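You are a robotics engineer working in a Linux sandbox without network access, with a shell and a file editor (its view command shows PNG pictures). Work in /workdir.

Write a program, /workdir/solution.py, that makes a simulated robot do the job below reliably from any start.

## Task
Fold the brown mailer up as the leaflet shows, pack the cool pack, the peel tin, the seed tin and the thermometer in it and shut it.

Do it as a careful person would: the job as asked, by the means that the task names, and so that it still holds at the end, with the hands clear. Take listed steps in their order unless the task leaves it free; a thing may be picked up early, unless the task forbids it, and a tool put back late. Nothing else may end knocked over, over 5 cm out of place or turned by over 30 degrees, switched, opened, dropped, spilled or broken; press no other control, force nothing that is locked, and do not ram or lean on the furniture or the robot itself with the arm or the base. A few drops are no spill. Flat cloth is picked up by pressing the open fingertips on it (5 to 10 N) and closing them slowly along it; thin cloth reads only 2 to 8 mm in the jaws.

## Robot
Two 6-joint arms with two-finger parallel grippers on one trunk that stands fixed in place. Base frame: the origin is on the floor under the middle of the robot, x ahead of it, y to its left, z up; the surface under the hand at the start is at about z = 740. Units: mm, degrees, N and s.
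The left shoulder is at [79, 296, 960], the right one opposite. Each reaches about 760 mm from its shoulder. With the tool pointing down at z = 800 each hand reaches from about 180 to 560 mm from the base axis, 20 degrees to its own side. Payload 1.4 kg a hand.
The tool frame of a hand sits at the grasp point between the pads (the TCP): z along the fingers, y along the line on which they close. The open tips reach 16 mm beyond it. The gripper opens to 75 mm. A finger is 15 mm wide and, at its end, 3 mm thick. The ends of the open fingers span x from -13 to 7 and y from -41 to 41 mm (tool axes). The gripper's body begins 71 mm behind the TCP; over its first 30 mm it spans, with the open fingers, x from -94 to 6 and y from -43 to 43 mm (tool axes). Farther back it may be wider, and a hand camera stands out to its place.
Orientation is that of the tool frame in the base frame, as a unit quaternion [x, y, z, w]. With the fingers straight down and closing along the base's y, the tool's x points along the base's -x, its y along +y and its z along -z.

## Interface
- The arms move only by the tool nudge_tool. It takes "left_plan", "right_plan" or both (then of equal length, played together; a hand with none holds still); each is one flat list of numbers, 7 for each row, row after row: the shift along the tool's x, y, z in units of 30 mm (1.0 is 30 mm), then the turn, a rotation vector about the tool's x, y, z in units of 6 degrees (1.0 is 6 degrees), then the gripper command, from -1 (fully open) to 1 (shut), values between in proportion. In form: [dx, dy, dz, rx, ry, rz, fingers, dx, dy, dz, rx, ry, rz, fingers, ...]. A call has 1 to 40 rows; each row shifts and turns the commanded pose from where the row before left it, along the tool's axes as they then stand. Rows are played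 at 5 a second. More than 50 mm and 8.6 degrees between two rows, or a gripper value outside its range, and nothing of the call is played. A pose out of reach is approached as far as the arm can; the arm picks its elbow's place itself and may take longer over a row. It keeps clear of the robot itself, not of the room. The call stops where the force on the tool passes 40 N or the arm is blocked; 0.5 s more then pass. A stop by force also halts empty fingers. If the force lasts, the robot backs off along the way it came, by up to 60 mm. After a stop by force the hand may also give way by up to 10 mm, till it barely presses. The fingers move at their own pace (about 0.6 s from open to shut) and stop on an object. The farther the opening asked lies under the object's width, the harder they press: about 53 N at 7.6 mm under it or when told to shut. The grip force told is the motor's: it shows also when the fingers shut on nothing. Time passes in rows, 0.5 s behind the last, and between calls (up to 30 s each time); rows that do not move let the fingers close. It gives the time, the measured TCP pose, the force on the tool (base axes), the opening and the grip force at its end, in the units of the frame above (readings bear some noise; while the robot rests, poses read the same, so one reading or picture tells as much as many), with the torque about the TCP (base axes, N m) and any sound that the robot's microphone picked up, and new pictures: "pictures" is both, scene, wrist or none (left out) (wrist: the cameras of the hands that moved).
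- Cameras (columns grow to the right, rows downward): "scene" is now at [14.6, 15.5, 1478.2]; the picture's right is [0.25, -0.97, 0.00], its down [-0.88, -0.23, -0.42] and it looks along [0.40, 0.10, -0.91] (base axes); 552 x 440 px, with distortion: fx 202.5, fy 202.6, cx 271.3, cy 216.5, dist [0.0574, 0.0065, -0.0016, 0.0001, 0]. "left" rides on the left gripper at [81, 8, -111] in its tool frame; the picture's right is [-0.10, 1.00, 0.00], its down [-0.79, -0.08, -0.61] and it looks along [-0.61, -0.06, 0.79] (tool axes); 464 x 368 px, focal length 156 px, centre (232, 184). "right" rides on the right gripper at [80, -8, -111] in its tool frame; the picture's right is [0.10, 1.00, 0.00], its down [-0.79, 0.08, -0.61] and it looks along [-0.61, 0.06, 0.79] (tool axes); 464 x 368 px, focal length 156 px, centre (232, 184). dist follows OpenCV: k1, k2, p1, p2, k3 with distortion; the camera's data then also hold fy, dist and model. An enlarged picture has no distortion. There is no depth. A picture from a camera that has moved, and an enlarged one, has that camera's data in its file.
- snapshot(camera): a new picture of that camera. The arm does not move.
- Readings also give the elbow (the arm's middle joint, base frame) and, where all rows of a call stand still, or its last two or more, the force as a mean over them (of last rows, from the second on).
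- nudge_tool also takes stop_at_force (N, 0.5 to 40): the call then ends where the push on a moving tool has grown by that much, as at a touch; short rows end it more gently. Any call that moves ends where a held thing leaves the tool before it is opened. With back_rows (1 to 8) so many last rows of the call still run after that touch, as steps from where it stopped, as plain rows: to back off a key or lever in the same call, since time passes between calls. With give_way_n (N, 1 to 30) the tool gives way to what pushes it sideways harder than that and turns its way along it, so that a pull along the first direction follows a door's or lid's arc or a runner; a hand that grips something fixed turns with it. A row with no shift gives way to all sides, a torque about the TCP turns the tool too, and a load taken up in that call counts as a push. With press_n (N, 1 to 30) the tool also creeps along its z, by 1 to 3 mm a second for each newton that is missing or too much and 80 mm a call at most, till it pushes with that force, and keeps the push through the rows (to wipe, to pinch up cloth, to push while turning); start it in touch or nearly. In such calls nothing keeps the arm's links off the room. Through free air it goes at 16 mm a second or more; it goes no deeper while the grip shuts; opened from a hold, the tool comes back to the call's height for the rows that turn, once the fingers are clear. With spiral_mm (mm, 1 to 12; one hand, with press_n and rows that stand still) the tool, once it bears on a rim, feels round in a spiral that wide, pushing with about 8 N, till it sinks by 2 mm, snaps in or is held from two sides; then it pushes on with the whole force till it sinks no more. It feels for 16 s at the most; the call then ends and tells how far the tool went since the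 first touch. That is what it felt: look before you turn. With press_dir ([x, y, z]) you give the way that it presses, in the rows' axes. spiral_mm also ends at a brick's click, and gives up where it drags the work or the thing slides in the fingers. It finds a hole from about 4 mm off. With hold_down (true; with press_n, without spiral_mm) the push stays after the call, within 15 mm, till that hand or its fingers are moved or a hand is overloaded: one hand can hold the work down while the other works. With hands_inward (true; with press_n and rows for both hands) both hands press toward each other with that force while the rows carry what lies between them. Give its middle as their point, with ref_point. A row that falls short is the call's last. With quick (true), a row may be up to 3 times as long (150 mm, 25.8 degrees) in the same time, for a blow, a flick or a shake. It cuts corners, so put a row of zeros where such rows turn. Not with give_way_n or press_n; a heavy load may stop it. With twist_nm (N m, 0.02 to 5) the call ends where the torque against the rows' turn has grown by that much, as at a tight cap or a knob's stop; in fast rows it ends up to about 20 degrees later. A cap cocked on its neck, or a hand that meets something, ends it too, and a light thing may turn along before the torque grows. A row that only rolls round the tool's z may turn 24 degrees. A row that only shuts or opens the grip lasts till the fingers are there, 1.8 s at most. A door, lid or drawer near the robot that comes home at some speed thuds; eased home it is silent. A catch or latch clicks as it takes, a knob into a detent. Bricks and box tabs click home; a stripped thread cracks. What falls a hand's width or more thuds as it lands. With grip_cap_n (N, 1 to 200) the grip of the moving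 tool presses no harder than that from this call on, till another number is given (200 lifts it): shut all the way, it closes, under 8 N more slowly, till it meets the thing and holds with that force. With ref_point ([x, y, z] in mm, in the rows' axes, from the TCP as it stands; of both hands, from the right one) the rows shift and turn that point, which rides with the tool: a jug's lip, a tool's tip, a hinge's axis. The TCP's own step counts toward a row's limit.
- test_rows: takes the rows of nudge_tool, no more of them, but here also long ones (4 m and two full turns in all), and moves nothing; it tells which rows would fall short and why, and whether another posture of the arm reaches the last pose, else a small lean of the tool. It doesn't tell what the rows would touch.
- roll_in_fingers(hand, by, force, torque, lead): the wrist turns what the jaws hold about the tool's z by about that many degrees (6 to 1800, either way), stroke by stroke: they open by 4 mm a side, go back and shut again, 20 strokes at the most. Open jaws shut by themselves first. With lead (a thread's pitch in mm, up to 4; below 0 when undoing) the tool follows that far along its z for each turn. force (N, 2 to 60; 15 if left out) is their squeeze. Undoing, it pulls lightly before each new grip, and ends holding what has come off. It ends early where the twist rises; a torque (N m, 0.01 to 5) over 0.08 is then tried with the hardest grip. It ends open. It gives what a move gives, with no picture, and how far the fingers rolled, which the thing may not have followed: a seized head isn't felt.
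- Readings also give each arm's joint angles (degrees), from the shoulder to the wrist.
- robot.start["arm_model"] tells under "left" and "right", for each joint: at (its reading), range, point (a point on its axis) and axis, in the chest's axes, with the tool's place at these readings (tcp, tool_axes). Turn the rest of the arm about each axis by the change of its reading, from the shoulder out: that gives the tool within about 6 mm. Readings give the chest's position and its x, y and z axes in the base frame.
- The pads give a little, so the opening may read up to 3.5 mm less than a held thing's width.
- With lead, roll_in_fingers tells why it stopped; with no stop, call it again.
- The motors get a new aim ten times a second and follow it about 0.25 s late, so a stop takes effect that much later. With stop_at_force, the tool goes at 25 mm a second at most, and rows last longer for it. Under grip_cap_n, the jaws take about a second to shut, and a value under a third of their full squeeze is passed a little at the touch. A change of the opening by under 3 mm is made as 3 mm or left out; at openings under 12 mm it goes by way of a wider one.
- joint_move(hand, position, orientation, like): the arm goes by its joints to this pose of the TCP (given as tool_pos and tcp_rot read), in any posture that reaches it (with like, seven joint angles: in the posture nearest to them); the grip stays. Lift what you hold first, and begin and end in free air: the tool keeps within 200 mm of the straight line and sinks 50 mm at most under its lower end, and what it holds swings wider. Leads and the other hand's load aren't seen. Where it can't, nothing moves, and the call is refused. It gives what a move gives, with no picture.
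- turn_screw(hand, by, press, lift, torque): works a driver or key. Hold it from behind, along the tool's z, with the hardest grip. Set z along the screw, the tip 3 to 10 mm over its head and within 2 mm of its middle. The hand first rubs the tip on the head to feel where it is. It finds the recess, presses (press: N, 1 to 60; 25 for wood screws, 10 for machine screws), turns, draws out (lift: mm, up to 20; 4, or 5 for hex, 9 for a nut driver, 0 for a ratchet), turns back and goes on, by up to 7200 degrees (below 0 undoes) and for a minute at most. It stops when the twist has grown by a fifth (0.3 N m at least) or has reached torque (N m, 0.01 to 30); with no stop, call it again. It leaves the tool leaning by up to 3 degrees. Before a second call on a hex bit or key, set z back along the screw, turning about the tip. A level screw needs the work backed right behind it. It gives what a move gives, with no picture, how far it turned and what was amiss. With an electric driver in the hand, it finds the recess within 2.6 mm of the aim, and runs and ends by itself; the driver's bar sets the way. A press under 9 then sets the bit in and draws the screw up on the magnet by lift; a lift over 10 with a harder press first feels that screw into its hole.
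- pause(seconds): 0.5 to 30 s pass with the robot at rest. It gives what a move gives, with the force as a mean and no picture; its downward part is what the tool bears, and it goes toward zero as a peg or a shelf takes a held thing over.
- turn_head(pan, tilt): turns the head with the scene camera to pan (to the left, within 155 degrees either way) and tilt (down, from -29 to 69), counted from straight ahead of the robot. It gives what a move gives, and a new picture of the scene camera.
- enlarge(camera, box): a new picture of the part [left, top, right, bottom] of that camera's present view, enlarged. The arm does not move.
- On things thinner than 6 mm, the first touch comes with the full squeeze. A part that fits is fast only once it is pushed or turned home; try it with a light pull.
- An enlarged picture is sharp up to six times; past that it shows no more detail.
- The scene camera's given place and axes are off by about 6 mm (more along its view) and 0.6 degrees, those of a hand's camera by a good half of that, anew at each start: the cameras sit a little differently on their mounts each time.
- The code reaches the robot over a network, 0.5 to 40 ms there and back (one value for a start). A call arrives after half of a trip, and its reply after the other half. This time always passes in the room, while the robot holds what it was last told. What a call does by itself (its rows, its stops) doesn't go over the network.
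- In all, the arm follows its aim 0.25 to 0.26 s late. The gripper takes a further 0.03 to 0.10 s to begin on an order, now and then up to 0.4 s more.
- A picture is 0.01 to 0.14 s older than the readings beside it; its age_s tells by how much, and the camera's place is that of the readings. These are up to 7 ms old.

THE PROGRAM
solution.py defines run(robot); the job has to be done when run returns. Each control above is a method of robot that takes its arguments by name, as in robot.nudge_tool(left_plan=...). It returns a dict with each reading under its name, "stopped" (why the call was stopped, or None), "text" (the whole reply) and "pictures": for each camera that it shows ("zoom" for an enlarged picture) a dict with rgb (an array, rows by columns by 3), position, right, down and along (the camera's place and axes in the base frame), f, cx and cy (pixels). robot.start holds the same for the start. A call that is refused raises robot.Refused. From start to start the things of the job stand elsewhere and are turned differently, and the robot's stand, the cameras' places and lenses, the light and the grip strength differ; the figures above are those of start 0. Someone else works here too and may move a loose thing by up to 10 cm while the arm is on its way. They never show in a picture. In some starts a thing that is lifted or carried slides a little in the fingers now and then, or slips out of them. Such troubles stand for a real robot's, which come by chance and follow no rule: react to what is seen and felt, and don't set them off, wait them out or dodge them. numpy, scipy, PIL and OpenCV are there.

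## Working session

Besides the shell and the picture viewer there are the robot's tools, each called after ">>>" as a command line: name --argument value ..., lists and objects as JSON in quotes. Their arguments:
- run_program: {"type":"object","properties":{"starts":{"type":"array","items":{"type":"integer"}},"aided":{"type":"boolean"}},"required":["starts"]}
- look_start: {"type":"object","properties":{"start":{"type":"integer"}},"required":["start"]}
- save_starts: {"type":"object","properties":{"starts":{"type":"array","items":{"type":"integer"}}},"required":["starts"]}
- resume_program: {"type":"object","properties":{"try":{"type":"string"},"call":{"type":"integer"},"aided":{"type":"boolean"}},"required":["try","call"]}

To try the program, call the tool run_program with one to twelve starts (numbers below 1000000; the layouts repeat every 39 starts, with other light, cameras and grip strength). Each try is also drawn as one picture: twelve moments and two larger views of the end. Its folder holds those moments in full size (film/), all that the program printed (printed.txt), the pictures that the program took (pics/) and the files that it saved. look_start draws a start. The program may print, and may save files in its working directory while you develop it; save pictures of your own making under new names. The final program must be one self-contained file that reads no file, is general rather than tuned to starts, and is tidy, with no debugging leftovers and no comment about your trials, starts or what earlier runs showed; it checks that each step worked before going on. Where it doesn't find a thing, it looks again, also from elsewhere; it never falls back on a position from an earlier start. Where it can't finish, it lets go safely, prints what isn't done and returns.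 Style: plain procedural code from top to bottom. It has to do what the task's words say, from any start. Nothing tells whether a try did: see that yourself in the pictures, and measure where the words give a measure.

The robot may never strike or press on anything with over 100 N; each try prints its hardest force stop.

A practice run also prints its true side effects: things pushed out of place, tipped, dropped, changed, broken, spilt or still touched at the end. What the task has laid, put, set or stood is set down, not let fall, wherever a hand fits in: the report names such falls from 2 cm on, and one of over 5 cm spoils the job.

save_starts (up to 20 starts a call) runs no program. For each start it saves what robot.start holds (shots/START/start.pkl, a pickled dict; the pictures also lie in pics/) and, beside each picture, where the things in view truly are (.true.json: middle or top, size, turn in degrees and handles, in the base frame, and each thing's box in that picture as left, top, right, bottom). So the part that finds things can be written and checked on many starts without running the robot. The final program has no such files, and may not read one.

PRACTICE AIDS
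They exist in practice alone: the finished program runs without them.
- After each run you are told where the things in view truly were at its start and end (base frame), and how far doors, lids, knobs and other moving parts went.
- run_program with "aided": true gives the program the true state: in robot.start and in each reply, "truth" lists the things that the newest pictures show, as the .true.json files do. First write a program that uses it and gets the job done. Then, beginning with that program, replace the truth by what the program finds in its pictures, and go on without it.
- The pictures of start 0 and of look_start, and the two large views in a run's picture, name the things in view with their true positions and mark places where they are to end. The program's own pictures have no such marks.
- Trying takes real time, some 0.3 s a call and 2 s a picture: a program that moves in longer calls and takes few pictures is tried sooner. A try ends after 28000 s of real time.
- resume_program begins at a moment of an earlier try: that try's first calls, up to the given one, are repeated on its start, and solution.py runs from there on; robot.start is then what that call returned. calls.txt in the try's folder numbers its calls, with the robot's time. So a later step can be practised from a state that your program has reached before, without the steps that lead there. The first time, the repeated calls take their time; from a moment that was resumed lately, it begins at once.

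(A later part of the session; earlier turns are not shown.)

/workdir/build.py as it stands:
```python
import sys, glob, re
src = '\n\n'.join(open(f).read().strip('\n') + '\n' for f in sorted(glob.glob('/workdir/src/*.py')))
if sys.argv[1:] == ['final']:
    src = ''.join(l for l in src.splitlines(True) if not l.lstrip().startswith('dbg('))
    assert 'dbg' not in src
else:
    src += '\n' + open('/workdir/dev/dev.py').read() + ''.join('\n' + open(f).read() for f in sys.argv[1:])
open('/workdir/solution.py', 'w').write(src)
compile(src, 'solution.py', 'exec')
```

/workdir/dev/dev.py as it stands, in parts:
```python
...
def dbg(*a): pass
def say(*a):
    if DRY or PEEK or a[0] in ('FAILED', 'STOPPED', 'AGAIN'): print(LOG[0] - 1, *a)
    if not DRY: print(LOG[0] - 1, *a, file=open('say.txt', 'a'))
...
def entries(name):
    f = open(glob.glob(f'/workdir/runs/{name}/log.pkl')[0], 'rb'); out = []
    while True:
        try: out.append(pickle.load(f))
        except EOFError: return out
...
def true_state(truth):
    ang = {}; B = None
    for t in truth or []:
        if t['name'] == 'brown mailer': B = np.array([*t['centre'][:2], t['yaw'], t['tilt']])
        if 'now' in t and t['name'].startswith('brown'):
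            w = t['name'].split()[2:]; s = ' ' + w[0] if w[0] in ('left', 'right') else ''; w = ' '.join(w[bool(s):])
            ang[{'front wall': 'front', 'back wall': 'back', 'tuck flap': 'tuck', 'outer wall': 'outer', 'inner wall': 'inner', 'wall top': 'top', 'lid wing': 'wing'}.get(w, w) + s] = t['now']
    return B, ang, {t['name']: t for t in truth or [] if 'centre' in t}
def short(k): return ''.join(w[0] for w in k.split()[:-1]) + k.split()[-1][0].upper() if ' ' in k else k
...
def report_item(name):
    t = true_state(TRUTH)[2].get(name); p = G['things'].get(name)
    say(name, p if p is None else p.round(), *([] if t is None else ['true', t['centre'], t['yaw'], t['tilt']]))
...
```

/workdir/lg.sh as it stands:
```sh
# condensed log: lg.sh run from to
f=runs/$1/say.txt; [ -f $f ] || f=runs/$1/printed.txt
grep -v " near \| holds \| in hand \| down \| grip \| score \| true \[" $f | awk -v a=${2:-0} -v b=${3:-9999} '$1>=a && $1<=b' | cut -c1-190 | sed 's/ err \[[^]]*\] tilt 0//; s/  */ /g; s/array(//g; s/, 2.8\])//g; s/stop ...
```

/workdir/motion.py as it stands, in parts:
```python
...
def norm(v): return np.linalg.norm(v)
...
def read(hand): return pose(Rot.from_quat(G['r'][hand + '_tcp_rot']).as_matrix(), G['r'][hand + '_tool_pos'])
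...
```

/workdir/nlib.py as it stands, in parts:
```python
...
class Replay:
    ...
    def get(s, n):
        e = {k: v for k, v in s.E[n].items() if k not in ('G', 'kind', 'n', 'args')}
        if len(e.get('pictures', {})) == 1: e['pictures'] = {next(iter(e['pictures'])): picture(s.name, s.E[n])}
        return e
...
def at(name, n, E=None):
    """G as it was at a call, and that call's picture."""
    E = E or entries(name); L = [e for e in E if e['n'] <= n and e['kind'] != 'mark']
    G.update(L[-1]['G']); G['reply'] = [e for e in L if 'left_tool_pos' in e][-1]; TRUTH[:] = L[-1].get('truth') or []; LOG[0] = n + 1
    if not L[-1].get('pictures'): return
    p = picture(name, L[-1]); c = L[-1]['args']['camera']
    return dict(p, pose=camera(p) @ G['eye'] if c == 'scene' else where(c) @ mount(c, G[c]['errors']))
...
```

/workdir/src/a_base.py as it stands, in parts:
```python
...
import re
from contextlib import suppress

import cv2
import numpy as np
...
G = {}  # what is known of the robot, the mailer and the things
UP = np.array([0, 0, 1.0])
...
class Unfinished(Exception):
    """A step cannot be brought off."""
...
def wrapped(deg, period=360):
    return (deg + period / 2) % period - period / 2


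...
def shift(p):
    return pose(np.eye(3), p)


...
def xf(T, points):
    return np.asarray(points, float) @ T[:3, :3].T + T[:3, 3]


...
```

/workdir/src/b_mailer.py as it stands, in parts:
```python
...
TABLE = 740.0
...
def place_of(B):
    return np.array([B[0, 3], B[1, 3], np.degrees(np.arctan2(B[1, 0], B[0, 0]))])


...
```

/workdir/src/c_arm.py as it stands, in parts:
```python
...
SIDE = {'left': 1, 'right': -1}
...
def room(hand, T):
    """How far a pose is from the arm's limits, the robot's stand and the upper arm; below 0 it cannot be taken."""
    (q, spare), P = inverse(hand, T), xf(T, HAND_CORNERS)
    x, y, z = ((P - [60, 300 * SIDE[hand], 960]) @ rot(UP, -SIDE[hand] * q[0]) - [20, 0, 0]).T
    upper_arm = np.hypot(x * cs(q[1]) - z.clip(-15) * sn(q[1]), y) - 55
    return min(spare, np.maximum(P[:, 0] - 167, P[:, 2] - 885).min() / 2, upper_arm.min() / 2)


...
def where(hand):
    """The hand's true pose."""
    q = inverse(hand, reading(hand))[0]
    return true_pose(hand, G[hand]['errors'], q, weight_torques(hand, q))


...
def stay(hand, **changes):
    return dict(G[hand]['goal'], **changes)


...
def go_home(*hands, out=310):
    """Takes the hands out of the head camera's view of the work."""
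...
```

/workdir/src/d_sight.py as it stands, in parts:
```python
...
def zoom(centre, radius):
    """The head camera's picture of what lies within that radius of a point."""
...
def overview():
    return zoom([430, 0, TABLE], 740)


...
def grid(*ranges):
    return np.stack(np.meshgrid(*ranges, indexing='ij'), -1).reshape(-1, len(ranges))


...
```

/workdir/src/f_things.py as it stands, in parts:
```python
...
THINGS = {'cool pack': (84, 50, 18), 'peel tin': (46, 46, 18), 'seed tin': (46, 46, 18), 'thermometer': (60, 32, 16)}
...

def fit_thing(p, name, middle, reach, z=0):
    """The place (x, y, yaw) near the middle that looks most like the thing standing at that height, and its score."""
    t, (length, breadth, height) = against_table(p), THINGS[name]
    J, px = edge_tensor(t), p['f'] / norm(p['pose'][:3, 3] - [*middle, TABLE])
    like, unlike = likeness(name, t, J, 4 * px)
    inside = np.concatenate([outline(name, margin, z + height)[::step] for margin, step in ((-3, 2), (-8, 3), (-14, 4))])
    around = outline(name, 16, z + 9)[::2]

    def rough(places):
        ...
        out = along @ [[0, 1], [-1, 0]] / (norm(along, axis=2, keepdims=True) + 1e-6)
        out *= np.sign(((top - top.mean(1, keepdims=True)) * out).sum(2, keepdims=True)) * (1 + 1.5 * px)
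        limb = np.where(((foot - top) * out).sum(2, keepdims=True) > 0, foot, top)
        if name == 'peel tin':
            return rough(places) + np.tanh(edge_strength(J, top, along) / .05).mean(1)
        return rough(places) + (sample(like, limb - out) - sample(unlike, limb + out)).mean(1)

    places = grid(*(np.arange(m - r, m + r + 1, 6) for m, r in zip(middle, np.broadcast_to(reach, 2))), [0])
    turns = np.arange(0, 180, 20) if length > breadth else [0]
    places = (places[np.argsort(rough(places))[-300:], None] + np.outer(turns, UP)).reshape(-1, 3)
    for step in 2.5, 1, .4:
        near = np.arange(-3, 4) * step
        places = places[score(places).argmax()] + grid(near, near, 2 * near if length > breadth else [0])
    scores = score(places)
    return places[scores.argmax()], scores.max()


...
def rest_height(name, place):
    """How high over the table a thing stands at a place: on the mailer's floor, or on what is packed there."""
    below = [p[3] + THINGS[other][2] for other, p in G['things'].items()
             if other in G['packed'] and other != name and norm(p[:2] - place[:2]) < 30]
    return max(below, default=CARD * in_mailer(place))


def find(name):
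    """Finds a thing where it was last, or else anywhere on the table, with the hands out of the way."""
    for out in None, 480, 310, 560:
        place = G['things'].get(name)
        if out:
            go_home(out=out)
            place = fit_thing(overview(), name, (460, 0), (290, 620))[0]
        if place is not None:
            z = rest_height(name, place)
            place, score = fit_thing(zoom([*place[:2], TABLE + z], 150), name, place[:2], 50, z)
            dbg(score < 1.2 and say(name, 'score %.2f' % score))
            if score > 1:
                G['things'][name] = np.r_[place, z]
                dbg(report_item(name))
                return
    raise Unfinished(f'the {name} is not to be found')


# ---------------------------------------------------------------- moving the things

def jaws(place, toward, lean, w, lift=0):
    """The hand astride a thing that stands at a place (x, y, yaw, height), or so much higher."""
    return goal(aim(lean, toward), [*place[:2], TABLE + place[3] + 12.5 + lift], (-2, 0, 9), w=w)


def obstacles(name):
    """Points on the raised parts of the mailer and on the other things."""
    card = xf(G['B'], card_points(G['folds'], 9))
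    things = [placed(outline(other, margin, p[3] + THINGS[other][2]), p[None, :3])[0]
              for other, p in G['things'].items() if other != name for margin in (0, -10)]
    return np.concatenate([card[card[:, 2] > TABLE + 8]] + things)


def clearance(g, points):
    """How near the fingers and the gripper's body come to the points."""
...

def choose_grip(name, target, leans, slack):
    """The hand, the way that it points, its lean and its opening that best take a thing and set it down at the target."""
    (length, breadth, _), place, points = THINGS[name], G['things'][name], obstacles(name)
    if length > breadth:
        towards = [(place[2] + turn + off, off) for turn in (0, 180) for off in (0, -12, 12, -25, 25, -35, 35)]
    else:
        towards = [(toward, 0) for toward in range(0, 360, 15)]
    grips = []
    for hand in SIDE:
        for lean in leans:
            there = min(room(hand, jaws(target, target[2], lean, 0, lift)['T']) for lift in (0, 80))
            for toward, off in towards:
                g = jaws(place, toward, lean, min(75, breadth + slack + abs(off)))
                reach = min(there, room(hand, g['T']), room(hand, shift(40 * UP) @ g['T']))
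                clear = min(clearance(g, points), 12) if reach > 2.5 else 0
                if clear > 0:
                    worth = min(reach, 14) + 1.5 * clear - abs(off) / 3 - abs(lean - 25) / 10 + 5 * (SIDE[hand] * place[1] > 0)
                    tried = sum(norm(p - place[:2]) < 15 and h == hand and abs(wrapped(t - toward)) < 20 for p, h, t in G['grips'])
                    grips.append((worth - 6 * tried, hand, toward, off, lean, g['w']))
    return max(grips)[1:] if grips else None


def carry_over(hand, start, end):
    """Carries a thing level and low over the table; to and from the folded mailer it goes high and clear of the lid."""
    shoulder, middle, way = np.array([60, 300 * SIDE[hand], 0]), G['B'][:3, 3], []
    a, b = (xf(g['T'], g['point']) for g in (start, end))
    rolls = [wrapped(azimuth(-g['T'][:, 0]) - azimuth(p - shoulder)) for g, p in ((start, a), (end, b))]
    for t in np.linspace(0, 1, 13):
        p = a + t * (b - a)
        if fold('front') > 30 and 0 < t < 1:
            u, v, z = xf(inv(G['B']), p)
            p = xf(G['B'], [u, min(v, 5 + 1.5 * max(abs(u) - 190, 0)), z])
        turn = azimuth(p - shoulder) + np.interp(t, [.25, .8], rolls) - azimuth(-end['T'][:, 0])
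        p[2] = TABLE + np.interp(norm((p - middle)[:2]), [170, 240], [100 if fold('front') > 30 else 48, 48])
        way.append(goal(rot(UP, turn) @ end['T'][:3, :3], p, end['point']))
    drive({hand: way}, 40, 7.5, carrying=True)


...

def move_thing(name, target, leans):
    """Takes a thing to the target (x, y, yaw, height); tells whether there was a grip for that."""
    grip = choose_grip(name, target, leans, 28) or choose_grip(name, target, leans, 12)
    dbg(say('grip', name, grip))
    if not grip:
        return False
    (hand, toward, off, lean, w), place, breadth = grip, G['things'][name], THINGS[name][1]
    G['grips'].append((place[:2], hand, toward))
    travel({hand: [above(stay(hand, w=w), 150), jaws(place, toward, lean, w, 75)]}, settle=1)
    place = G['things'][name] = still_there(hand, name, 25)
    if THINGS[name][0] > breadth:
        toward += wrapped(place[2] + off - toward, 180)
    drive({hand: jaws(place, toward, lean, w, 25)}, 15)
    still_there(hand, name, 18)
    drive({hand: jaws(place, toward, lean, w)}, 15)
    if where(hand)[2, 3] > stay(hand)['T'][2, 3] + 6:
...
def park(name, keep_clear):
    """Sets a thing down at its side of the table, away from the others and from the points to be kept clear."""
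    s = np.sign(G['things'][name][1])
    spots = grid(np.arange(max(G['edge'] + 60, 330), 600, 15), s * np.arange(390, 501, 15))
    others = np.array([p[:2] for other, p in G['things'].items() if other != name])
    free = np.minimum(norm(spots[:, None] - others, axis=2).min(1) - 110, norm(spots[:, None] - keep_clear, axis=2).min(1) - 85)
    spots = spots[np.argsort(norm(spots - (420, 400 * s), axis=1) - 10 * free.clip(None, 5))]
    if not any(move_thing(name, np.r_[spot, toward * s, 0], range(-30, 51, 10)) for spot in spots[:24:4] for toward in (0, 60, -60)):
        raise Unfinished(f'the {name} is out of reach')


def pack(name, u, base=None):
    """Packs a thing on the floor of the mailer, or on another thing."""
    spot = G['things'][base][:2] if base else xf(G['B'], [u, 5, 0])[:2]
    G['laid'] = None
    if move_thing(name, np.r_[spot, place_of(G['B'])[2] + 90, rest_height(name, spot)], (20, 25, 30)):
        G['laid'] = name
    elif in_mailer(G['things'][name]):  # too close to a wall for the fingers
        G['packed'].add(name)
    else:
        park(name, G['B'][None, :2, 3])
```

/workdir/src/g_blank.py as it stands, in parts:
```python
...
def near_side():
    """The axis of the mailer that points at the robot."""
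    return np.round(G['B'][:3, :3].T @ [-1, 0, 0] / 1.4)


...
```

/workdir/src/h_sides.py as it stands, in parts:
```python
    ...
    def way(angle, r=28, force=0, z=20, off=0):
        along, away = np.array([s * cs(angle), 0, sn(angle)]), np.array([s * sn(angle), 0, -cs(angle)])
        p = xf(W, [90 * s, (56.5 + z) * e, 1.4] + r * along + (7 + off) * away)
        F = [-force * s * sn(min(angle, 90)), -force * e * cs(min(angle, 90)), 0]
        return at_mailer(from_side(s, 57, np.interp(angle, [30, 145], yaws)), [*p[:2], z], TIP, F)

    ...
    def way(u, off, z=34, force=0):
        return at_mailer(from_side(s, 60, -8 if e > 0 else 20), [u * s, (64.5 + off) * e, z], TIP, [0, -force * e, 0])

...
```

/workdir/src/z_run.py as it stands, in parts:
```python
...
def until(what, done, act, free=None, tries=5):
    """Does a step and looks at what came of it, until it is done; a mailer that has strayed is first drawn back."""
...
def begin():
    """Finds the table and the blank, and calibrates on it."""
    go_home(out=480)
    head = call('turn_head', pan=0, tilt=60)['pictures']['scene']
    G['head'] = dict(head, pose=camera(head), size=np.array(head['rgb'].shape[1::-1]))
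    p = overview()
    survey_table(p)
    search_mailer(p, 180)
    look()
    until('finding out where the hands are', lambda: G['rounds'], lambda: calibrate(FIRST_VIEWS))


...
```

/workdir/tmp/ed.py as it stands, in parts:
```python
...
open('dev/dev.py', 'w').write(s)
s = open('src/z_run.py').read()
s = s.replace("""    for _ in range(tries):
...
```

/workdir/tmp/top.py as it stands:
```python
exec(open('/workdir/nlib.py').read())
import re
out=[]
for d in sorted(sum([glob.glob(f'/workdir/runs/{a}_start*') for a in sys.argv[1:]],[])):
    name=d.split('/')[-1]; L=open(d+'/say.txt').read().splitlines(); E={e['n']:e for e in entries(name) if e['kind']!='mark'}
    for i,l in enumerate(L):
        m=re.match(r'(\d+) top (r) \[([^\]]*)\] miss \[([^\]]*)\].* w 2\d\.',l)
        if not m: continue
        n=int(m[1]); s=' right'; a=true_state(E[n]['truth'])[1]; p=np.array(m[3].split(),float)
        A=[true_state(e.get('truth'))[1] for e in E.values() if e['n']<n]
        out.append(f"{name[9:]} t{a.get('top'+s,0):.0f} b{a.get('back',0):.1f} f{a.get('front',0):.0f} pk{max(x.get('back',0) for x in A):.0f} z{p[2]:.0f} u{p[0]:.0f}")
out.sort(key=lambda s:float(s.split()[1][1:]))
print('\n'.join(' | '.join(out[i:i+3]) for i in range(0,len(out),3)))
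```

```bash
cd /workdir; python3 - <<'E'
s=open('src/f_things.py').read()
a=s.index("def choose_grip("); b=s.index("def carry_over(")
s=s[:a]+'''def choose_grip(name, targets, leans, slack):
    """The hand, the way that it points, its lean and its opening that best take a thing, and the target to set it down at.

    A target is x, y, yaw, height and how much it is to be shunned. A grip that has failed twice here is left out.
    """
    (length, breadth, _), place, points = THINGS[name], G['things'][name], obstacles(name)
    if length > breadth:
        towards = [(place[2] + turn + off, off) for turn in (0, 180) for off in (0, -12, 12, -25, 25, -35, 35)]
    else:
        towards = [(toward, 0) for toward in range(0, 360, 15)]
    grips = []
    for hand, lean in product(SIDE, leans):
        ease = np.array([min(14, *(room(hand, jaws(t, t[2], lean, 0, lift)['T']) for lift in (0, 80))) for t in targets])
        k = np.argmax(np.where(ease > 2.5, ease - targets[:, 4], -np.inf))
        for toward, off in towards:
            g = jaws(place, toward, lean, min(75, breadth + slack + abs(off)))
            reach = min(ease[k], room(hand, g['T']), room(hand, shift(40 * UP) @ g['T']))
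            clear = min(clearance(g, points), 12) if reach > 2.5 else 0
            tried = sum(h == hand and max(norm(p - place[:2]), abs(wrapped(t - toward)), abs(a - lean)) < 18 for p, h, t, a in G['grips'])
            if clear > 0 and tried < 2:
                worth = reach + 1.5 * clear - abs(off) / 3 - abs(lean - 25) / 10 + 5 * (SIDE[hand] * place[1] > 0) - 4 * tried
                grips.append((worth - targets[k, 4], hand, toward, off, lean, g['w'], targets[k, :4]))
    return max(grips, key=lambda grip: grip[0])[1:] if grips else None


'''+s[b:]
s=s.replace('''def move_thing(name, target, leans):
    """Takes a thing to the target (x, y, yaw, height); tells whether there was a grip for that."""
    grip = choose_grip(name, target, leans, 28) or choose_grip(name, target, leans, 12)''','''def move_thing(name, targets, leans):
    """Takes a thing to one of the targets; tells whether there was a grip for that."""
    grip = choose_grip(name, targets, leans, 28) or choose_grip(name, targets, leans, 12)''')
s=s.replace("(hand, toward, off, lean, w), place, breadth = grip,","(hand, toward, off, lean, w, target), place, breadth = grip,")
s=s.replace("G['grips'].append((place[:2], hand, toward))","G['grips'].append((place[:2], hand, toward, lean))")
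a=s.index("    spots = grid(np.arange(max(G['edge'] + 60, 330)"); b=s.index("def pack(")
s=s[:a]+'''    spots = grid(np.arange(max(G['edge'] + 60, 330), 600, 30), s * np.array([400, 445, 490]), [0, 60, -60], [0])
    others = np.array([p[:2] for other, p in G['things'].items() if other != name])
    crowded = np.maximum(115 - norm(spots[:, None, :2] - others, axis=2).min(1), 90 - norm(spots[:, None, :2] - keep_clear, axis=2).min(1))
    shunned = norm(spots[:, :2] - (420, 400 * s), axis=1) / 15 + crowded.clip(0) + abs(spots[:, 2]) / 15
    if not move_thing(name, np.c_[spots, shunned][crowded < max(20, crowded.min() + 5)], range(-40, 51, 10)):
        raise Unfinished(f'the {name} is out of reach')


'''+s[b:]
s=s.replace("move_thing(name, np.r_[spot, place_of(G['B'])[2] + 90, rest_height(name, spot)], (20, 25, 30))","move_thing(name, np.r_[spot, place_of(G['B'])[2] + 90, rest_height(name, spot), 0][None], (20, 25, 30))")
s=s.replace('''def fit_thing(p, name, middle, reach, z=0):''','''def fit_thing(p, name, middle, reach, z=0, ruled_out=()):''')
s=s.replace('''    turns = np.arange(0, 180, 20) if length''','''    for place in ruled_out:
        places = places[norm(places[:, :2] - place[:2], axis=1) > 55]
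    turns = np.arange(0, 180, 20) if length''')
a=s.index("def find(name):"); b=s.index("# ---------------------------------------------------------------- moving the things")
s=s[:a]+'''def seen_near(name, place):
    """Takes a close look for a thing round a place, and notes it if it is there."""
    z = rest_height(name, place)
    place, score = fit_thing(zoom([*place[:2], TABLE + z], 150), name, place[:2], 50, z)
    dbg(score < 1.2 and say(name, 'score %.2f' % score))
    if score > 1:
        G['things'][name] = np.r_[place, z]
        dbg(report_item(name))
    return score > 1


def find(name):
    """Finds a thing where it was last, or else anywhere on the table, with the hands out of the way."""
    if name in G['things'] and seen_near(name, G['things'][name]):
        return
    for out in 460, 310, 390:
        go_home(out=out)
        p, likely = overview(), []
        for _ in range(4):
            likely.append(fit_thing(p, name, (460, 0), (290, 620), 0, likely)[0])
            if seen_near(name, likely[-1]):
                return
    raise Unfinished(f'the {name} is not to be found')


'''+s[b:]
open('src/f_things.py','w').write(s)
s=open('src/a_base.py').read()
s=s.replace("from contextlib import suppress\n","from contextlib import suppress\nfrom itertools import product\n")
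open('src/a_base.py','w').write(s)
s=open('src/z_run.py').read()
s=s.replace('''    go_home(out=480)
    p = overview()
    for name in THINGS:
        G['things'][name] = np.r_[fit_thing(p, name, (460, 0), (290, 620))[0], 0]
    for name in THINGS:
        find(name)
''','''    until('finding the things', lambda: len(G['things']) == len(THINGS), lambda: [find(name) for name in THINGS])
''')
open('src/z_run.py','w').write(s)
E
grep -n "out=" src/*.py; sh lg.sh 118_start87 225 365; python3 tmp/top.py 117 118
```

```text
src/c_arm.py:263:def home(hand, w=75, out=310):
src/c_arm.py:267:def go_home(*hands, out=310):
src/d_sight.py:216:            go_home(out=480)
src/f_things.py:30:def fit_thing(p, name, middle, reach, z=0, ruled_out=()):
src/f_things.py:90:        go_home(out=out)
src/z_run.py:29:    go_home(out=480)
226 look [392. -2. -90.] front:87 back:78 lid:-25 tuck:17 feR:-24/-24 feL:-23/-24
226 MARK folding the right ears in t=362
235 STOPPED  17 (left hand): the force on the tool passed its limit at 40 N (t
235 FAILED folding the right ears in  17 (left hand): the force on the tool passed its limit at 40 N (the readings are from after the stop)
243 look [398. 10. -91.] front:84 back:74 lid:-24 feR:68/70 beR:83
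243 AGAIN folding the right ears in
257 look [398. 10. -91.] front:82 back:74 lid:-25 feR:83/85 beR:82/84
257 MARK folding the left ears in t=438
276 look [401. 8. -91.] front:81 back:75 lid:-25 feL:87/89 beL:84/84
276 MARK lifting the right inner wall t=486
279 pinch -3.7 r [191.6 -14.9 -1.5] miss [ 5.9 -4.9 -2.9] F [ 2.5 -5.7 26.9] w 53.3 ff 8.5
282 tilted 32 48.0
290 look [399. 4. -91.] iR:13/13
290 MARK folding the right side wall t=515
304 top r [ 74.6 -14.3 49.8] miss [ 0.3 -0.3 -4. ] F [ 0.6 -1.3 6.2] w 25.4 ff 1.4
309 240 r [ 78.2 -12.1 30.4] miss [3. 1.9 0.1] F [-0.1 0.5 0. ] w 19.2 ff 1.6
310 shut r [ 86.5 -13.5 34.5] miss [ 1.5 0.5 -1.5] F [ 0.6 -0.1 -5.1] w 9.0 ff 12.9
312 cap r [ 86.7 -13.4 34.8] miss [ 1.7 0.6 -1.2] F [-0.1 -0.6 -0.5] w 8.7 ff 20.0
313 seat r [ 88.8 -13.3 16.3] miss [ 3.8 0.7 -4.7] F [ 0.3 -2.3 20.2] w 9.0 ff 18.0
320 press r [91.5 -6.1 44. ] miss [ 3.3 7.9 -6. ] F [-0.1 2.8 7.7] w 0.0 ff 45.9
328 look [401. 3. -91.] front:91 back:84 lid:-27 oR:44/41 tR:6/37 iR:92/63
328 AGAIN folding the right side wall
335 240 r [ 77.7 -14.4 28.5] miss [ 2.5 -0.4 -1.8] F [-0.9 1.2 -4. ] w 16.7 ff 2.0
336 shut r [ 86.1 -14.6 36.1] miss [ 1.1 -0.6 0.1] F [-1. 5.4 -0.5] w 10.8 ff 0.1
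338 cap r [ 87. -14.6 36. ] miss [ 2. -0.6 -0. ] F [-3.7 4.2 0.2] w 8.4 ff 40.4
339 STOPPED  13 (right hand): the force on the tool passed its limit at 41 N (
339 FAILED folding the right side wall  13 (right hand): the force on the tool passed its limit at 41 N (the readings are from after the sto
345 STOPPED stopped (right hand): left
347 COVER 0.59
352 COVER 0.75
352 look [ 376. -467. -100.] err [ 77. -68.3 9.1] tilt 53 front:70/82 back:74/82 lid:16/-25 oR:59/88 tR:4/53 iR:89/101
352 AGAIN folding the right side wall
352 FAILED folding the right side wall out of reach
360 COVER 0.71
360 look [ 338. -503. -111.] err [ 31.2 -150.2 8.4] tilt 57 front:89/82 back:75/79 lid:16 oR:92/52 tR:14 iR:91/70
360 AGAIN folding the right side wall
360 FAILED folding the right side wall out of reach
364 COVER 0.67
92 t71 b82.4 f87 pk148 z52 u73 | 87 t73 b82.5 f88 pk147 z50 u75 | 79 t78 b83.0 f87 pk148 z49 u75
94 t79 b81.9 f85 pk148 z51 u74 | 83 t81 b82.4 f86 pk147 z49 u76 | 80 t81 b82.3 f86 pk147 z50 u76
85 t82 b82.3 f85 pk148 z50 u74 | 86 t85 b83.4 f87 pk148 z52 u74 | 96 t85 b83.0 f84 pk148 z51 u75
97 t86 b83.2 f86 pk148 z50 u75 | 84 t87 b83.4 f85 pk148 z50 u75 | 90 t87 b83.6 f87 pk149 z51 u74
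93 t87 b83.4 f84 pk149 z50 u74 | 95 t87 b83.4 f85 pk148 z49 u75 | 99 t88 b83.5 f85 pk148 z50 u76
78 t89 b84.0 f88 pk149 z50 u75 | 82 t89 b83.8 f85 pk149 z50 u75 | 78 t89 b83.7 f89 pk148 z49 u76
89 t89 b84.0 f88 pk148 z50 u75 | 81 t90 b84.0 f88 pk150 z50 u74 | 100 t98 b85.7 f87 pk155 z47 u76
```

```bash
cd /workdir; cat > tmp/f.py <<'E'
exec(open('/workdir/nlib.py').read())
for run in sys.argv[1:]:
    tag=''; print(run)
    for e in entries(run):
        if e['kind']=='mark':
            tag=e['tag']
            if 'back wall' in tag or 'front wall up' in tag: print(e['n'],tag)
        elif 'back wall' in tag and e['kind'] in('nudge_tool','pause'):
            G.update(e['G']); G['reply']=e; h='left' if near_side()[0]<0 else 'right'; Bi=inv(G['B'])
            p=xf(Bi@where(h),stay(h)['point']); q=xf(Bi@stay(h)['T'],stay(h)['point'])
            if p[1]<60: print(' ',e['n'],e['kind'],h[0],p.round(),(p-q).round(),(Bi[:3,:3]@e[h+'_contact_force']).round(),e['stopped'] and e['stopped'][:30])
        if e.get('truth') and e['kind']!='mark' and e['n']>100:
            a=true_state(e['truth'])[1]
            if 'front wall up' in tag or 'right ears' in tag or 'turning' in tag: print('   ',e['n'],tag[:20],{short(k):round(v) for k,v in a.items() if 'back' in k or k in('lid','front')})
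E
python3 tmp/f.py 117_start100 118_start87 118_start89
```

```text
117_start100
191 folding the back wall up
  206 nudge_tool r [-22.  22.  40.] [ 2. -4.  7.] [-2.  8.  6.] None
  207 nudge_tool r [-20.  13.  28.] [ 4. -8.  0.] [-2. 13. 20.] None
  208 nudge_tool r [-18.   8.  27.] [  6. -13.  -1.] [-5.  7. 16.] None
  209 nudge_tool r [-17.   6.  25.] [  7. -13.   0.] [-0. 11. 23.] None
  210 pause r [-17.   4.  22.] [  7. -15.  -3.] [-2.  5. 16.] None
217 folding the front wall up
    218 folding the front wa {'front': 20, 'back': 88, 'beL': -26}
    219 folding the front wa {'front': 20, 'lid': -29, 'back': 88}
    220 folding the front wa {'back': 88, 'front': 20, 'lid': -29, 'beL': -26, 'beR': -26}
    221 folding the front wa {'back': 88, 'front': 20, 'lid': -29, 'beL': -26, 'beR': -26}
    222 folding the front wa {'front': 20, 'back': 88, 'lid': -29, 'beL': -26, 'beR': -26}
    223 folding the front wa {'front': 136, 'back': 88, 'lid': -29, 'beL': -26, 'beR': -26}
    224 folding the front wa {'front': 148, 'back': 88, 'lid': -29, 'beL': -26, 'beR': -26}
    225 folding the front wa {'front': 150, 'back': 88, 'lid': -29, 'beL': -26, 'beR': -26}
    226 folding the front wa {'front': 89, 'back': 88, 'lid': -29, 'beL': -26, 'beR': -26}
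    227 folding the front wa {'back': 88, 'front': 89, 'lid': -29, 'beL': -26, 'beR': -26}
    228 folding the front wa {'front': 89, 'lid': -29, 'back': 88}
    229 folding the front wa {'front': 89, 'back': 88, 'lid': -29, 'beL': -26}
    230 folding the front wa {'front': 89, 'lid': -29, 'beR': -26}
    231 folding the front wa {'front': 89, 'lid': -29, 'beR': -26}
    232 folding the front wa {'front': 89, 'lid': -29, 'beR': -26}
    233 folding the front wa {'front': 89, 'lid': -29, 'beR': -26}
    234 turning the mailer t {'lid': -29, 'front': 89, 'back': 88, 'beR': -26}
    235 turning the mailer t {'front': 89, 'back': 88, 'lid': -29, 'beR': -26}
    236 turning the mailer t {'front': 89, 'back': 88, 'lid': -29, 'beR': -26, 'beL': -26}
    237 turning the mailer t {'front': 93, 'back': 86, 'lid': -29, 'beR': -26, 'beL': -26}
    238 turning the mailer t {'front': 89, 'back': 83, 'beR': -26, 'lid': -29, 'beL': -26}
    239 turning the mailer t {'front': 89, 'back': 83, 'beR': -26, 'lid': -29, 'beL': -26}
    240 turning the mailer t {'front': 89, 'lid': -29, 'back': 83}
    241 turning the mailer t {}
    242 turning the mailer t {}
    243 turning the mailer t {}
    244 turning the mailer t {}
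    245 folding the right ea {'front': 89, 'lid': -29, 'back': 83, 'beL': -26}
    246 folding the right ea {'front': 89, 'back': 83, 'beL': -26, 'lid': -29}
    247 folding the right ea {'front': 89, 'back': 83, 'beL': -26, 'lid': -29}
    248 folding the right ea {'front': 89, 'beR': -26, 'back': 83, 'beL': -26}
    249 folding the right ea {'beR': 142, 'front': 89, 'back': 80, 'beL': -26}
    250 folding the right ea {'beR': 144, 'front': 89, 'back': 79, 'beL': -26}
    251 folding the right ea {'front': 89, 'back': 78, 'beR': 84, 'beL': -26}
    252 folding the right ea {'front': 89, 'back': 78, 'beL': -26}
    253 folding the right ea {'front': 81, 'beR': 84, 'back': 78, 'beL': -26}
    254 folding the right ea {'front': 81, 'beR': 84, 'back': 78, 'beL': -26}
    255 folding the right ea {'front': 81, 'back': 78, 'beL': -26}
    256 folding the right ea {'front': 81, 'back': 78, 'beL': -26, 'beR': 84, 'lid': -29}
    257 folding the right ea {'front': 81, 'back': 78, 'beL': -26, 'beR': 84, 'lid': -29}
    258 folding the right ea {'front': 81, 'lid': -29, 'back': 78, 'beL': -26, 'beR': 84}
    259 folding the right ea {'beR': 84, 'beL': -26}
    260 folding the right ea {'beR': 84, 'beL': -26}
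    261 folding the right ea {'beR': 84, 'beL': -26}
    262 folding the right ea {'beR': 84, 'beL': -26}
118_start87
174 folding the back wall up
  188 nudge_tool r [-23.  23.  41.] [ 1. -2.  8.] [-0.  8.  6.] None
  189 nudge_tool r [-21.  15.  30.] [ 3. -6.  3.] [-0. 14. 19.] None
  190 nudge_tool r [-20.  10.  30.] [  4. -10.   2.] [ 1.  7. 15.] None
  191 nudge_tool r [-19.   6.  28.] [  5. -13.   3.] [ 1.  7. 19.] None
  192 pause r [-19.   6.  27.] [  5. -13.   3.] [-1.  6. 17.] None
199 folding the front wall up
    200 folding the front wa {'front': 17, 'back': 83, 'beL': -11}
    201 folding the front wa {'front': 17, 'lid': -25, 'back': 83}
    202 folding the front wa {'back': 83, 'front': 17, 'lid': -25, 'beL': -11, 'beR': -11}
    203 folding the front wa {'back': 83, 'front': 17, 'lid': -25, 'beL': -11, 'beR': -11}
    204 folding the front wa {'front': 19, 'back': 83, 'lid': -25, 'beL': -11, 'beR': -11}
    205 folding the front wa {'front': 137, 'back': 83, 'lid': -25, 'beL': -11, 'beR': -11}
    206 folding the front wa {'front': 148, 'back': 83, 'lid': -25, 'beL': -11, 'beR': -11}
    207 folding the front wa {'front': 152, 'back': 83, 'lid': -25, 'beL': -11, 'beR': -11}
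    208 folding the front wa {'front': 90, 'back': 83, 'lid': -25, 'beL': -11, 'beR': -11}
    209 folding the front wa {'back': 83, 'front': 90, 'lid': -25, 'beL': -11, 'beR': -11}
    210 folding the front wa {'front': 90, 'back': 83, 'lid': -25, 'beL': -11}
    211 folding the front wa {'front': 90, 'back': 83, 'beL': -11, 'lid': -25}
    212 folding the front wa {'front': 90, 'lid': -25, 'back': 83}
    213 folding the front wa {'front': 90, 'lid': -25, 'back': 83}
    214 folding the front wa {'front': 90, 'lid': -25, 'back': 83}
    215 folding the front wa {'front': 90, 'lid': -25, 'back': 83}
    216 turning the mailer t {'lid': -25, 'front': 90, 'back': 83, 'beR': -11}
    217 turning the mailer t {'front': 90, 'back': 83, 'lid': -25, 'beR': -11}
    218 turning the mailer t {'front': 90, 'back': 83, 'beR': -11, 'lid': -25, 'beL': -11}
    219 turning the mailer t {'front': 90, 'back': 82, 'beR': -11, 'lid': -25, 'beL': -11}
    220 turning the mailer t {'front': 87, 'back': 79, 'beR': -11, 'beL': -11}
    221 turning the mailer t {'front': 87, 'back': 78, 'beR': -11, 'lid': -25, 'beL': -11}
    222 turning the mailer t {'front': 87, 'back': 78, 'lid': -25, 'beR': -11}
    223 turning the mailer t {'beR': -11}
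    224 turning the mailer t {'beR': -11}
    225 turning the mailer t {'beR': -11}
    226 turning the mailer t {'beR': -11}
    227 folding the right ea {'front': 87, 'lid': -25, 'back': 78, 'beL': -11}
    228 folding the right ea {'front': 87, 'back': 78, 'beL': -11, 'lid': -25}
    229 folding the right ea {'front': 87, 'back': 78, 'beL': -11, 'lid': -25}
    230 folding the right ea {'front': 87, 'beR': -11, 'back': 78, 'beL': -11}
    231 folding the right ea {'beR': 142, 'front': 87, 'back': 76, 'beL': -11}
    232 folding the right ea {'beR': 143, 'front': 87, 'back': 75, 'beL': -11}
    233 folding the right ea {'front': 87, 'beR': 84, 'back': 75, 'beL': -11}
    234 folding the right ea {'front': 87, 'back': 75, 'beL': -11}
    235 folding the right ea {'front': 83, 'beR': 84, 'back': 74, 'beL': -11}
    236 folding the right ea {'front': 83, 'beR': 84, 'back': 74, 'beL': -11}
    237 folding the right ea {'front': 83, 'beR': 84, 'back': 74, 'beL': -11}
    238 folding the right ea {'beR': 84, 'front': 83, 'back': 74, 'lid': -25}
    239 folding the right ea {'front': 83, 'beR': 84, 'lid': -25}
    240 folding the right ea {'beL': -11, 'beR': 84}
    241 folding the right ea {'beL': -11}
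    242 folding the right ea {'beL': -11}
    243 folding the right ea {'beL': -11}
    244 folding the right ea {'front': 83, 'lid': -25, 'back': 74, 'beL': -11, 'beR': 84}
    245 folding the right ea {'front': 83, 'back': 74, 'beL': -11, 'beR': 84, 'lid': -25}
    246 folding the right ea {'front': 83, 'back': 74, 'beL': -11, 'beR': 84, 'lid': -25}
    247 folding the right ea {'front': 83, 'back': 74, 'beL': -11}
    248 folding the right ea {'front': 81, 'beR': 84, 'back': 74, 'beL': -11}
    249 folding the right ea {'front': 81, 'beR': 84, 'back': 74, 'beL': -11}
    250 folding the right ea {'front': 81, 'back': 74, 'beL': -11}
    251 folding the right ea {'front': 81, 'back': 74, 'beL': -11, 'beR': 84, 'lid': -25}
    252 folding the right ea {'front': 81, 'back': 74, 'beL': -11, 'beR': 84, 'lid': -25}
    253 folding the right ea {'front': 81, 'lid': -25, 'back': 74, 'beL': -11, 'beR': 84}
    254 folding the right ea {'beL': -11, 'beR': 84}
    255 folding the right ea {'beL': -11, 'beR': 84}
    256 folding the right ea {'beL': -11, 'beR': 84}
    257 folding the right ea {'beL': -11, 'beR': 84}
118_start89
215 folding the back wall up
  229 nudge_tool l [23. 22. 41.] [-1. -4.  8.] [1. 8. 6.] None
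  230 nudge_tool l [21. 14. 31.] [-3. -7.  3.] [ 5. 12. 18.] None
  231 nudge_tool l [20. 11. 30.] [ -4. -10.   3.] [ 3.  6. 15.] None
  232 nudge_tool l [19.  8. 28.] [ -5. -11.   3.] [ 1.  7. 22.] None
  233 pause l [18.  8. 27.] [ -6. -11.   2.] [ 2.  5. 18.] None
240 folding the front wall up
    241 folding the front wa {'front': 17, 'back': 84, 'beR': -13}
    242 folding the front wa {'front': 17, 'lid': -25, 'back': 84}
    243 folding the front wa {'back': 84, 'front': 17, 'lid': -25, 'beR': -13, 'beL': -13}
    244 folding the front wa {'back': 84, 'front': 17, 'lid': -25, 'beR': -13, 'beL': -13}
    245 folding the front wa {'front': 18, 'back': 84, 'lid': -25, 'beR': -13, 'beL': -13}
    246 folding the front wa {'front': 135, 'back': 84, 'lid': -25, 'beR': -13, 'beL': -13}
    247 folding the front wa {'front': 147, 'back': 84, 'lid': -25, 'beR': -13, 'beL': -13}
    248 folding the front wa {'front': 149, 'back': 84, 'lid': -25, 'beR': -13, 'beL': -13}
    249 folding the front wa {'front': 89, 'back': 84, 'lid': -25, 'beR': -13, 'beL': -13}
    250 folding the front wa {'back': 84, 'front': 89, 'lid': -25, 'beR': -13, 'beL': -13}
    251 folding the front wa {'front': 89, 'back': 84, 'lid': -25, 'beR': -13}
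    252 folding the front wa {'front': 89, 'back': 84, 'beR': -13, 'lid': -25}
    253 folding the front wa {'front': 89, 'lid': -25, 'back': 84}
    254 folding the front wa {'front': 89, 'lid': -25}
    255 folding the front wa {'front': 89, 'lid': -25, 'back': 84}
    256 folding the front wa {'front': 89, 'lid': -25, 'back': 84}
    257 turning the mailer t {'lid': -25, 'front': 89, 'back': 84, 'beL': -13}
    258 turning the mailer t {'front': 89, 'back': 84, 'lid': -25, 'beL': -13, 'beR': -13}
    259 turning the mailer t {'front': 89, 'back': 84, 'beL': -13, 'lid': -25, 'beR': -13}
    260 turning the mailer t {'front': 89, 'back': 83, 'beL': -13, 'lid': -25, 'beR': -13}
    261 turning the mailer t {'front': 84, 'back': 79, 'beL': -13, 'beR': -13}
    262 turning the mailer t {'front': 84, 'back': 79, 'beL': -13, 'lid': -25, 'beR': -13}
    263 turning the mailer t {'front': 84, 'back': 79, 'lid': -25, 'beL': -13}
    264 turning the mailer t {'beL': -13}
    265 turning the mailer t {'beL': -13}
    266 turning the mailer t {'beL': -13}
    267 turning the mailer t {'beL': -13}
    268 folding the right ea {'front': 84, 'lid': -25, 'back': 79, 'beL': -13}
    269 folding the right ea {'front': 84, 'back': 79, 'beL': -13, 'lid': -25}
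    270 folding the right ea {'front': 84, 'back': 79, 'beL': -13, 'lid': -25}
    271 folding the right ea {'front': 84, 'beR': -13, 'back': 79, 'beL': -13}
    272 folding the right ea {'beR': 143, 'front': 84, 'back': 77, 'beL': -13}
    273 folding the right ea {'beR': 144, 'front': 84, 'back': 76, 'beL': -13}
    274 folding the right ea {'front': 84, 'back': 76, 'beR': 84, 'beL': -13}
    275 folding the right ea {'front': 84, 'back': 76, 'beL': -13}
    276 folding the right ea {'front': 80, 'beR': 84, 'back': 76, 'beL': -13}
    277 folding the right ea {'front': 80, 'beR': 84, 'back': 76, 'beL': -13}
    278 folding the right ea {'front': 80, 'back': 76, 'beL': -13}
    279 folding the right ea {'front': 80, 'back': 76, 'beL': -13, 'beR': 84, 'lid': -25}
    280 folding the right ea {'front': 80, 'back': 76, 'beL': -13, 'beR': 84, 'lid': -25}
    281 folding the right ea {'front': 80, 'lid': -25, 'back': 76, 'beL': -13, 'beR': 84}
    282 folding the right ea {'beL': -13, 'beR': 84}
    283 folding the right ea {'beL': -13, 'beR': 84}
    284 folding the right ea {'beL': -13, 'beR': 84}
    285 folding the right ea {'beL': -13, 'beR': 84}
```

```bash
cd /workdir && ls && wc -l src/*.py && python3 build.py && python3 ndry.py 3 2>&1 | tail -20
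```

```text
__pycache__
act.py
build.py
cal0.py
dall.sh
dev
dev0.py
dev1.py
dry.py
ds.py
e1.py
e10.py
e2.py
e3.py
e4.py
e5.py
e6.py
e7.py
e8.py
e9.py
geo.py
job.py
kin.py
lg.sh
lib.py
mk.sh
mont.py
motion.py
ndry.py
nlib.py
old
ov.py
pics
runs
shots
solution.py
src
start0
t1.py
t10.py
t11.py
t12.py
t13.py
t2.py
t3.py
t4.py
t5.py
t6.py
t7.py
t8.py
t9.py
tmp
top.py
trk.py
tt.py
u1.py
u2.py
u3.py
u4.py
u5.py
u6.py
u7.py
u8.py
vis0.py
x1.py
   78 src/a_base.py
  107 src/b_mailer.py
  293 src/c_arm.py
  218 src/d_sight.py
  104 src/e_calibrate.py
  243 src/f_things.py
  207 src/g_blank.py
  115 src/h_sides.py
  161 src/i_lid.py
  147 src/z_run.py
 1673 total
start 3 Traceback (most recent call last):
  File "/workdir/ndry.py", line 76, in <module>
    G.clear(); LOG[0] = 0; print('start', N, end=' '); run(Fake(N)); print('calls', LOG[0])
                                                       ~~~^^^^^^^^^
  File "/workdir/src/z_run.py", line 142, in run
    step()
    ~~~~^^
  File "/workdir/src/z_run.py", line 44, in lay_out
    until('finding the things', lambda: len(G['things']) == len(THINGS), lambda: [find(name) for name in THINGS])
    ~~~~~^^^^^^^^^^^^^^^^^^^^^^^^^^^^^^^^^^^^^^^^^^^^^^^^^^^^^^^^^^^^^^^^^^^^^^^^^^^^^^^^^^^^^^^^^^^^^^^^^^^^^^^^
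  File "/workdir/src/z_run.py", line 18, in until
    act()
    ~~~^^
  File "/workdir/src/z_run.py", line 44, in <lambda>
    until('finding the things', lambda: len(G['things']) == len(THINGS), lambda: [find(name) for name in THINGS])
                                                                                  ~~~~^^^^^^
  File "/workdir/src/f_things.py", line 93, in find
    likely.append(fit_thing(p, name, (460, 0), (290, 620), 0, likely)[0])
                  ~~~~~~~~~^^^^^^^^^^^^^^^^^^^^^^^^^^^^^^^^^^^^^^^^^^
TypeError: fit_thing() takes from 4 to 5 positional arguments but 6 were given
```

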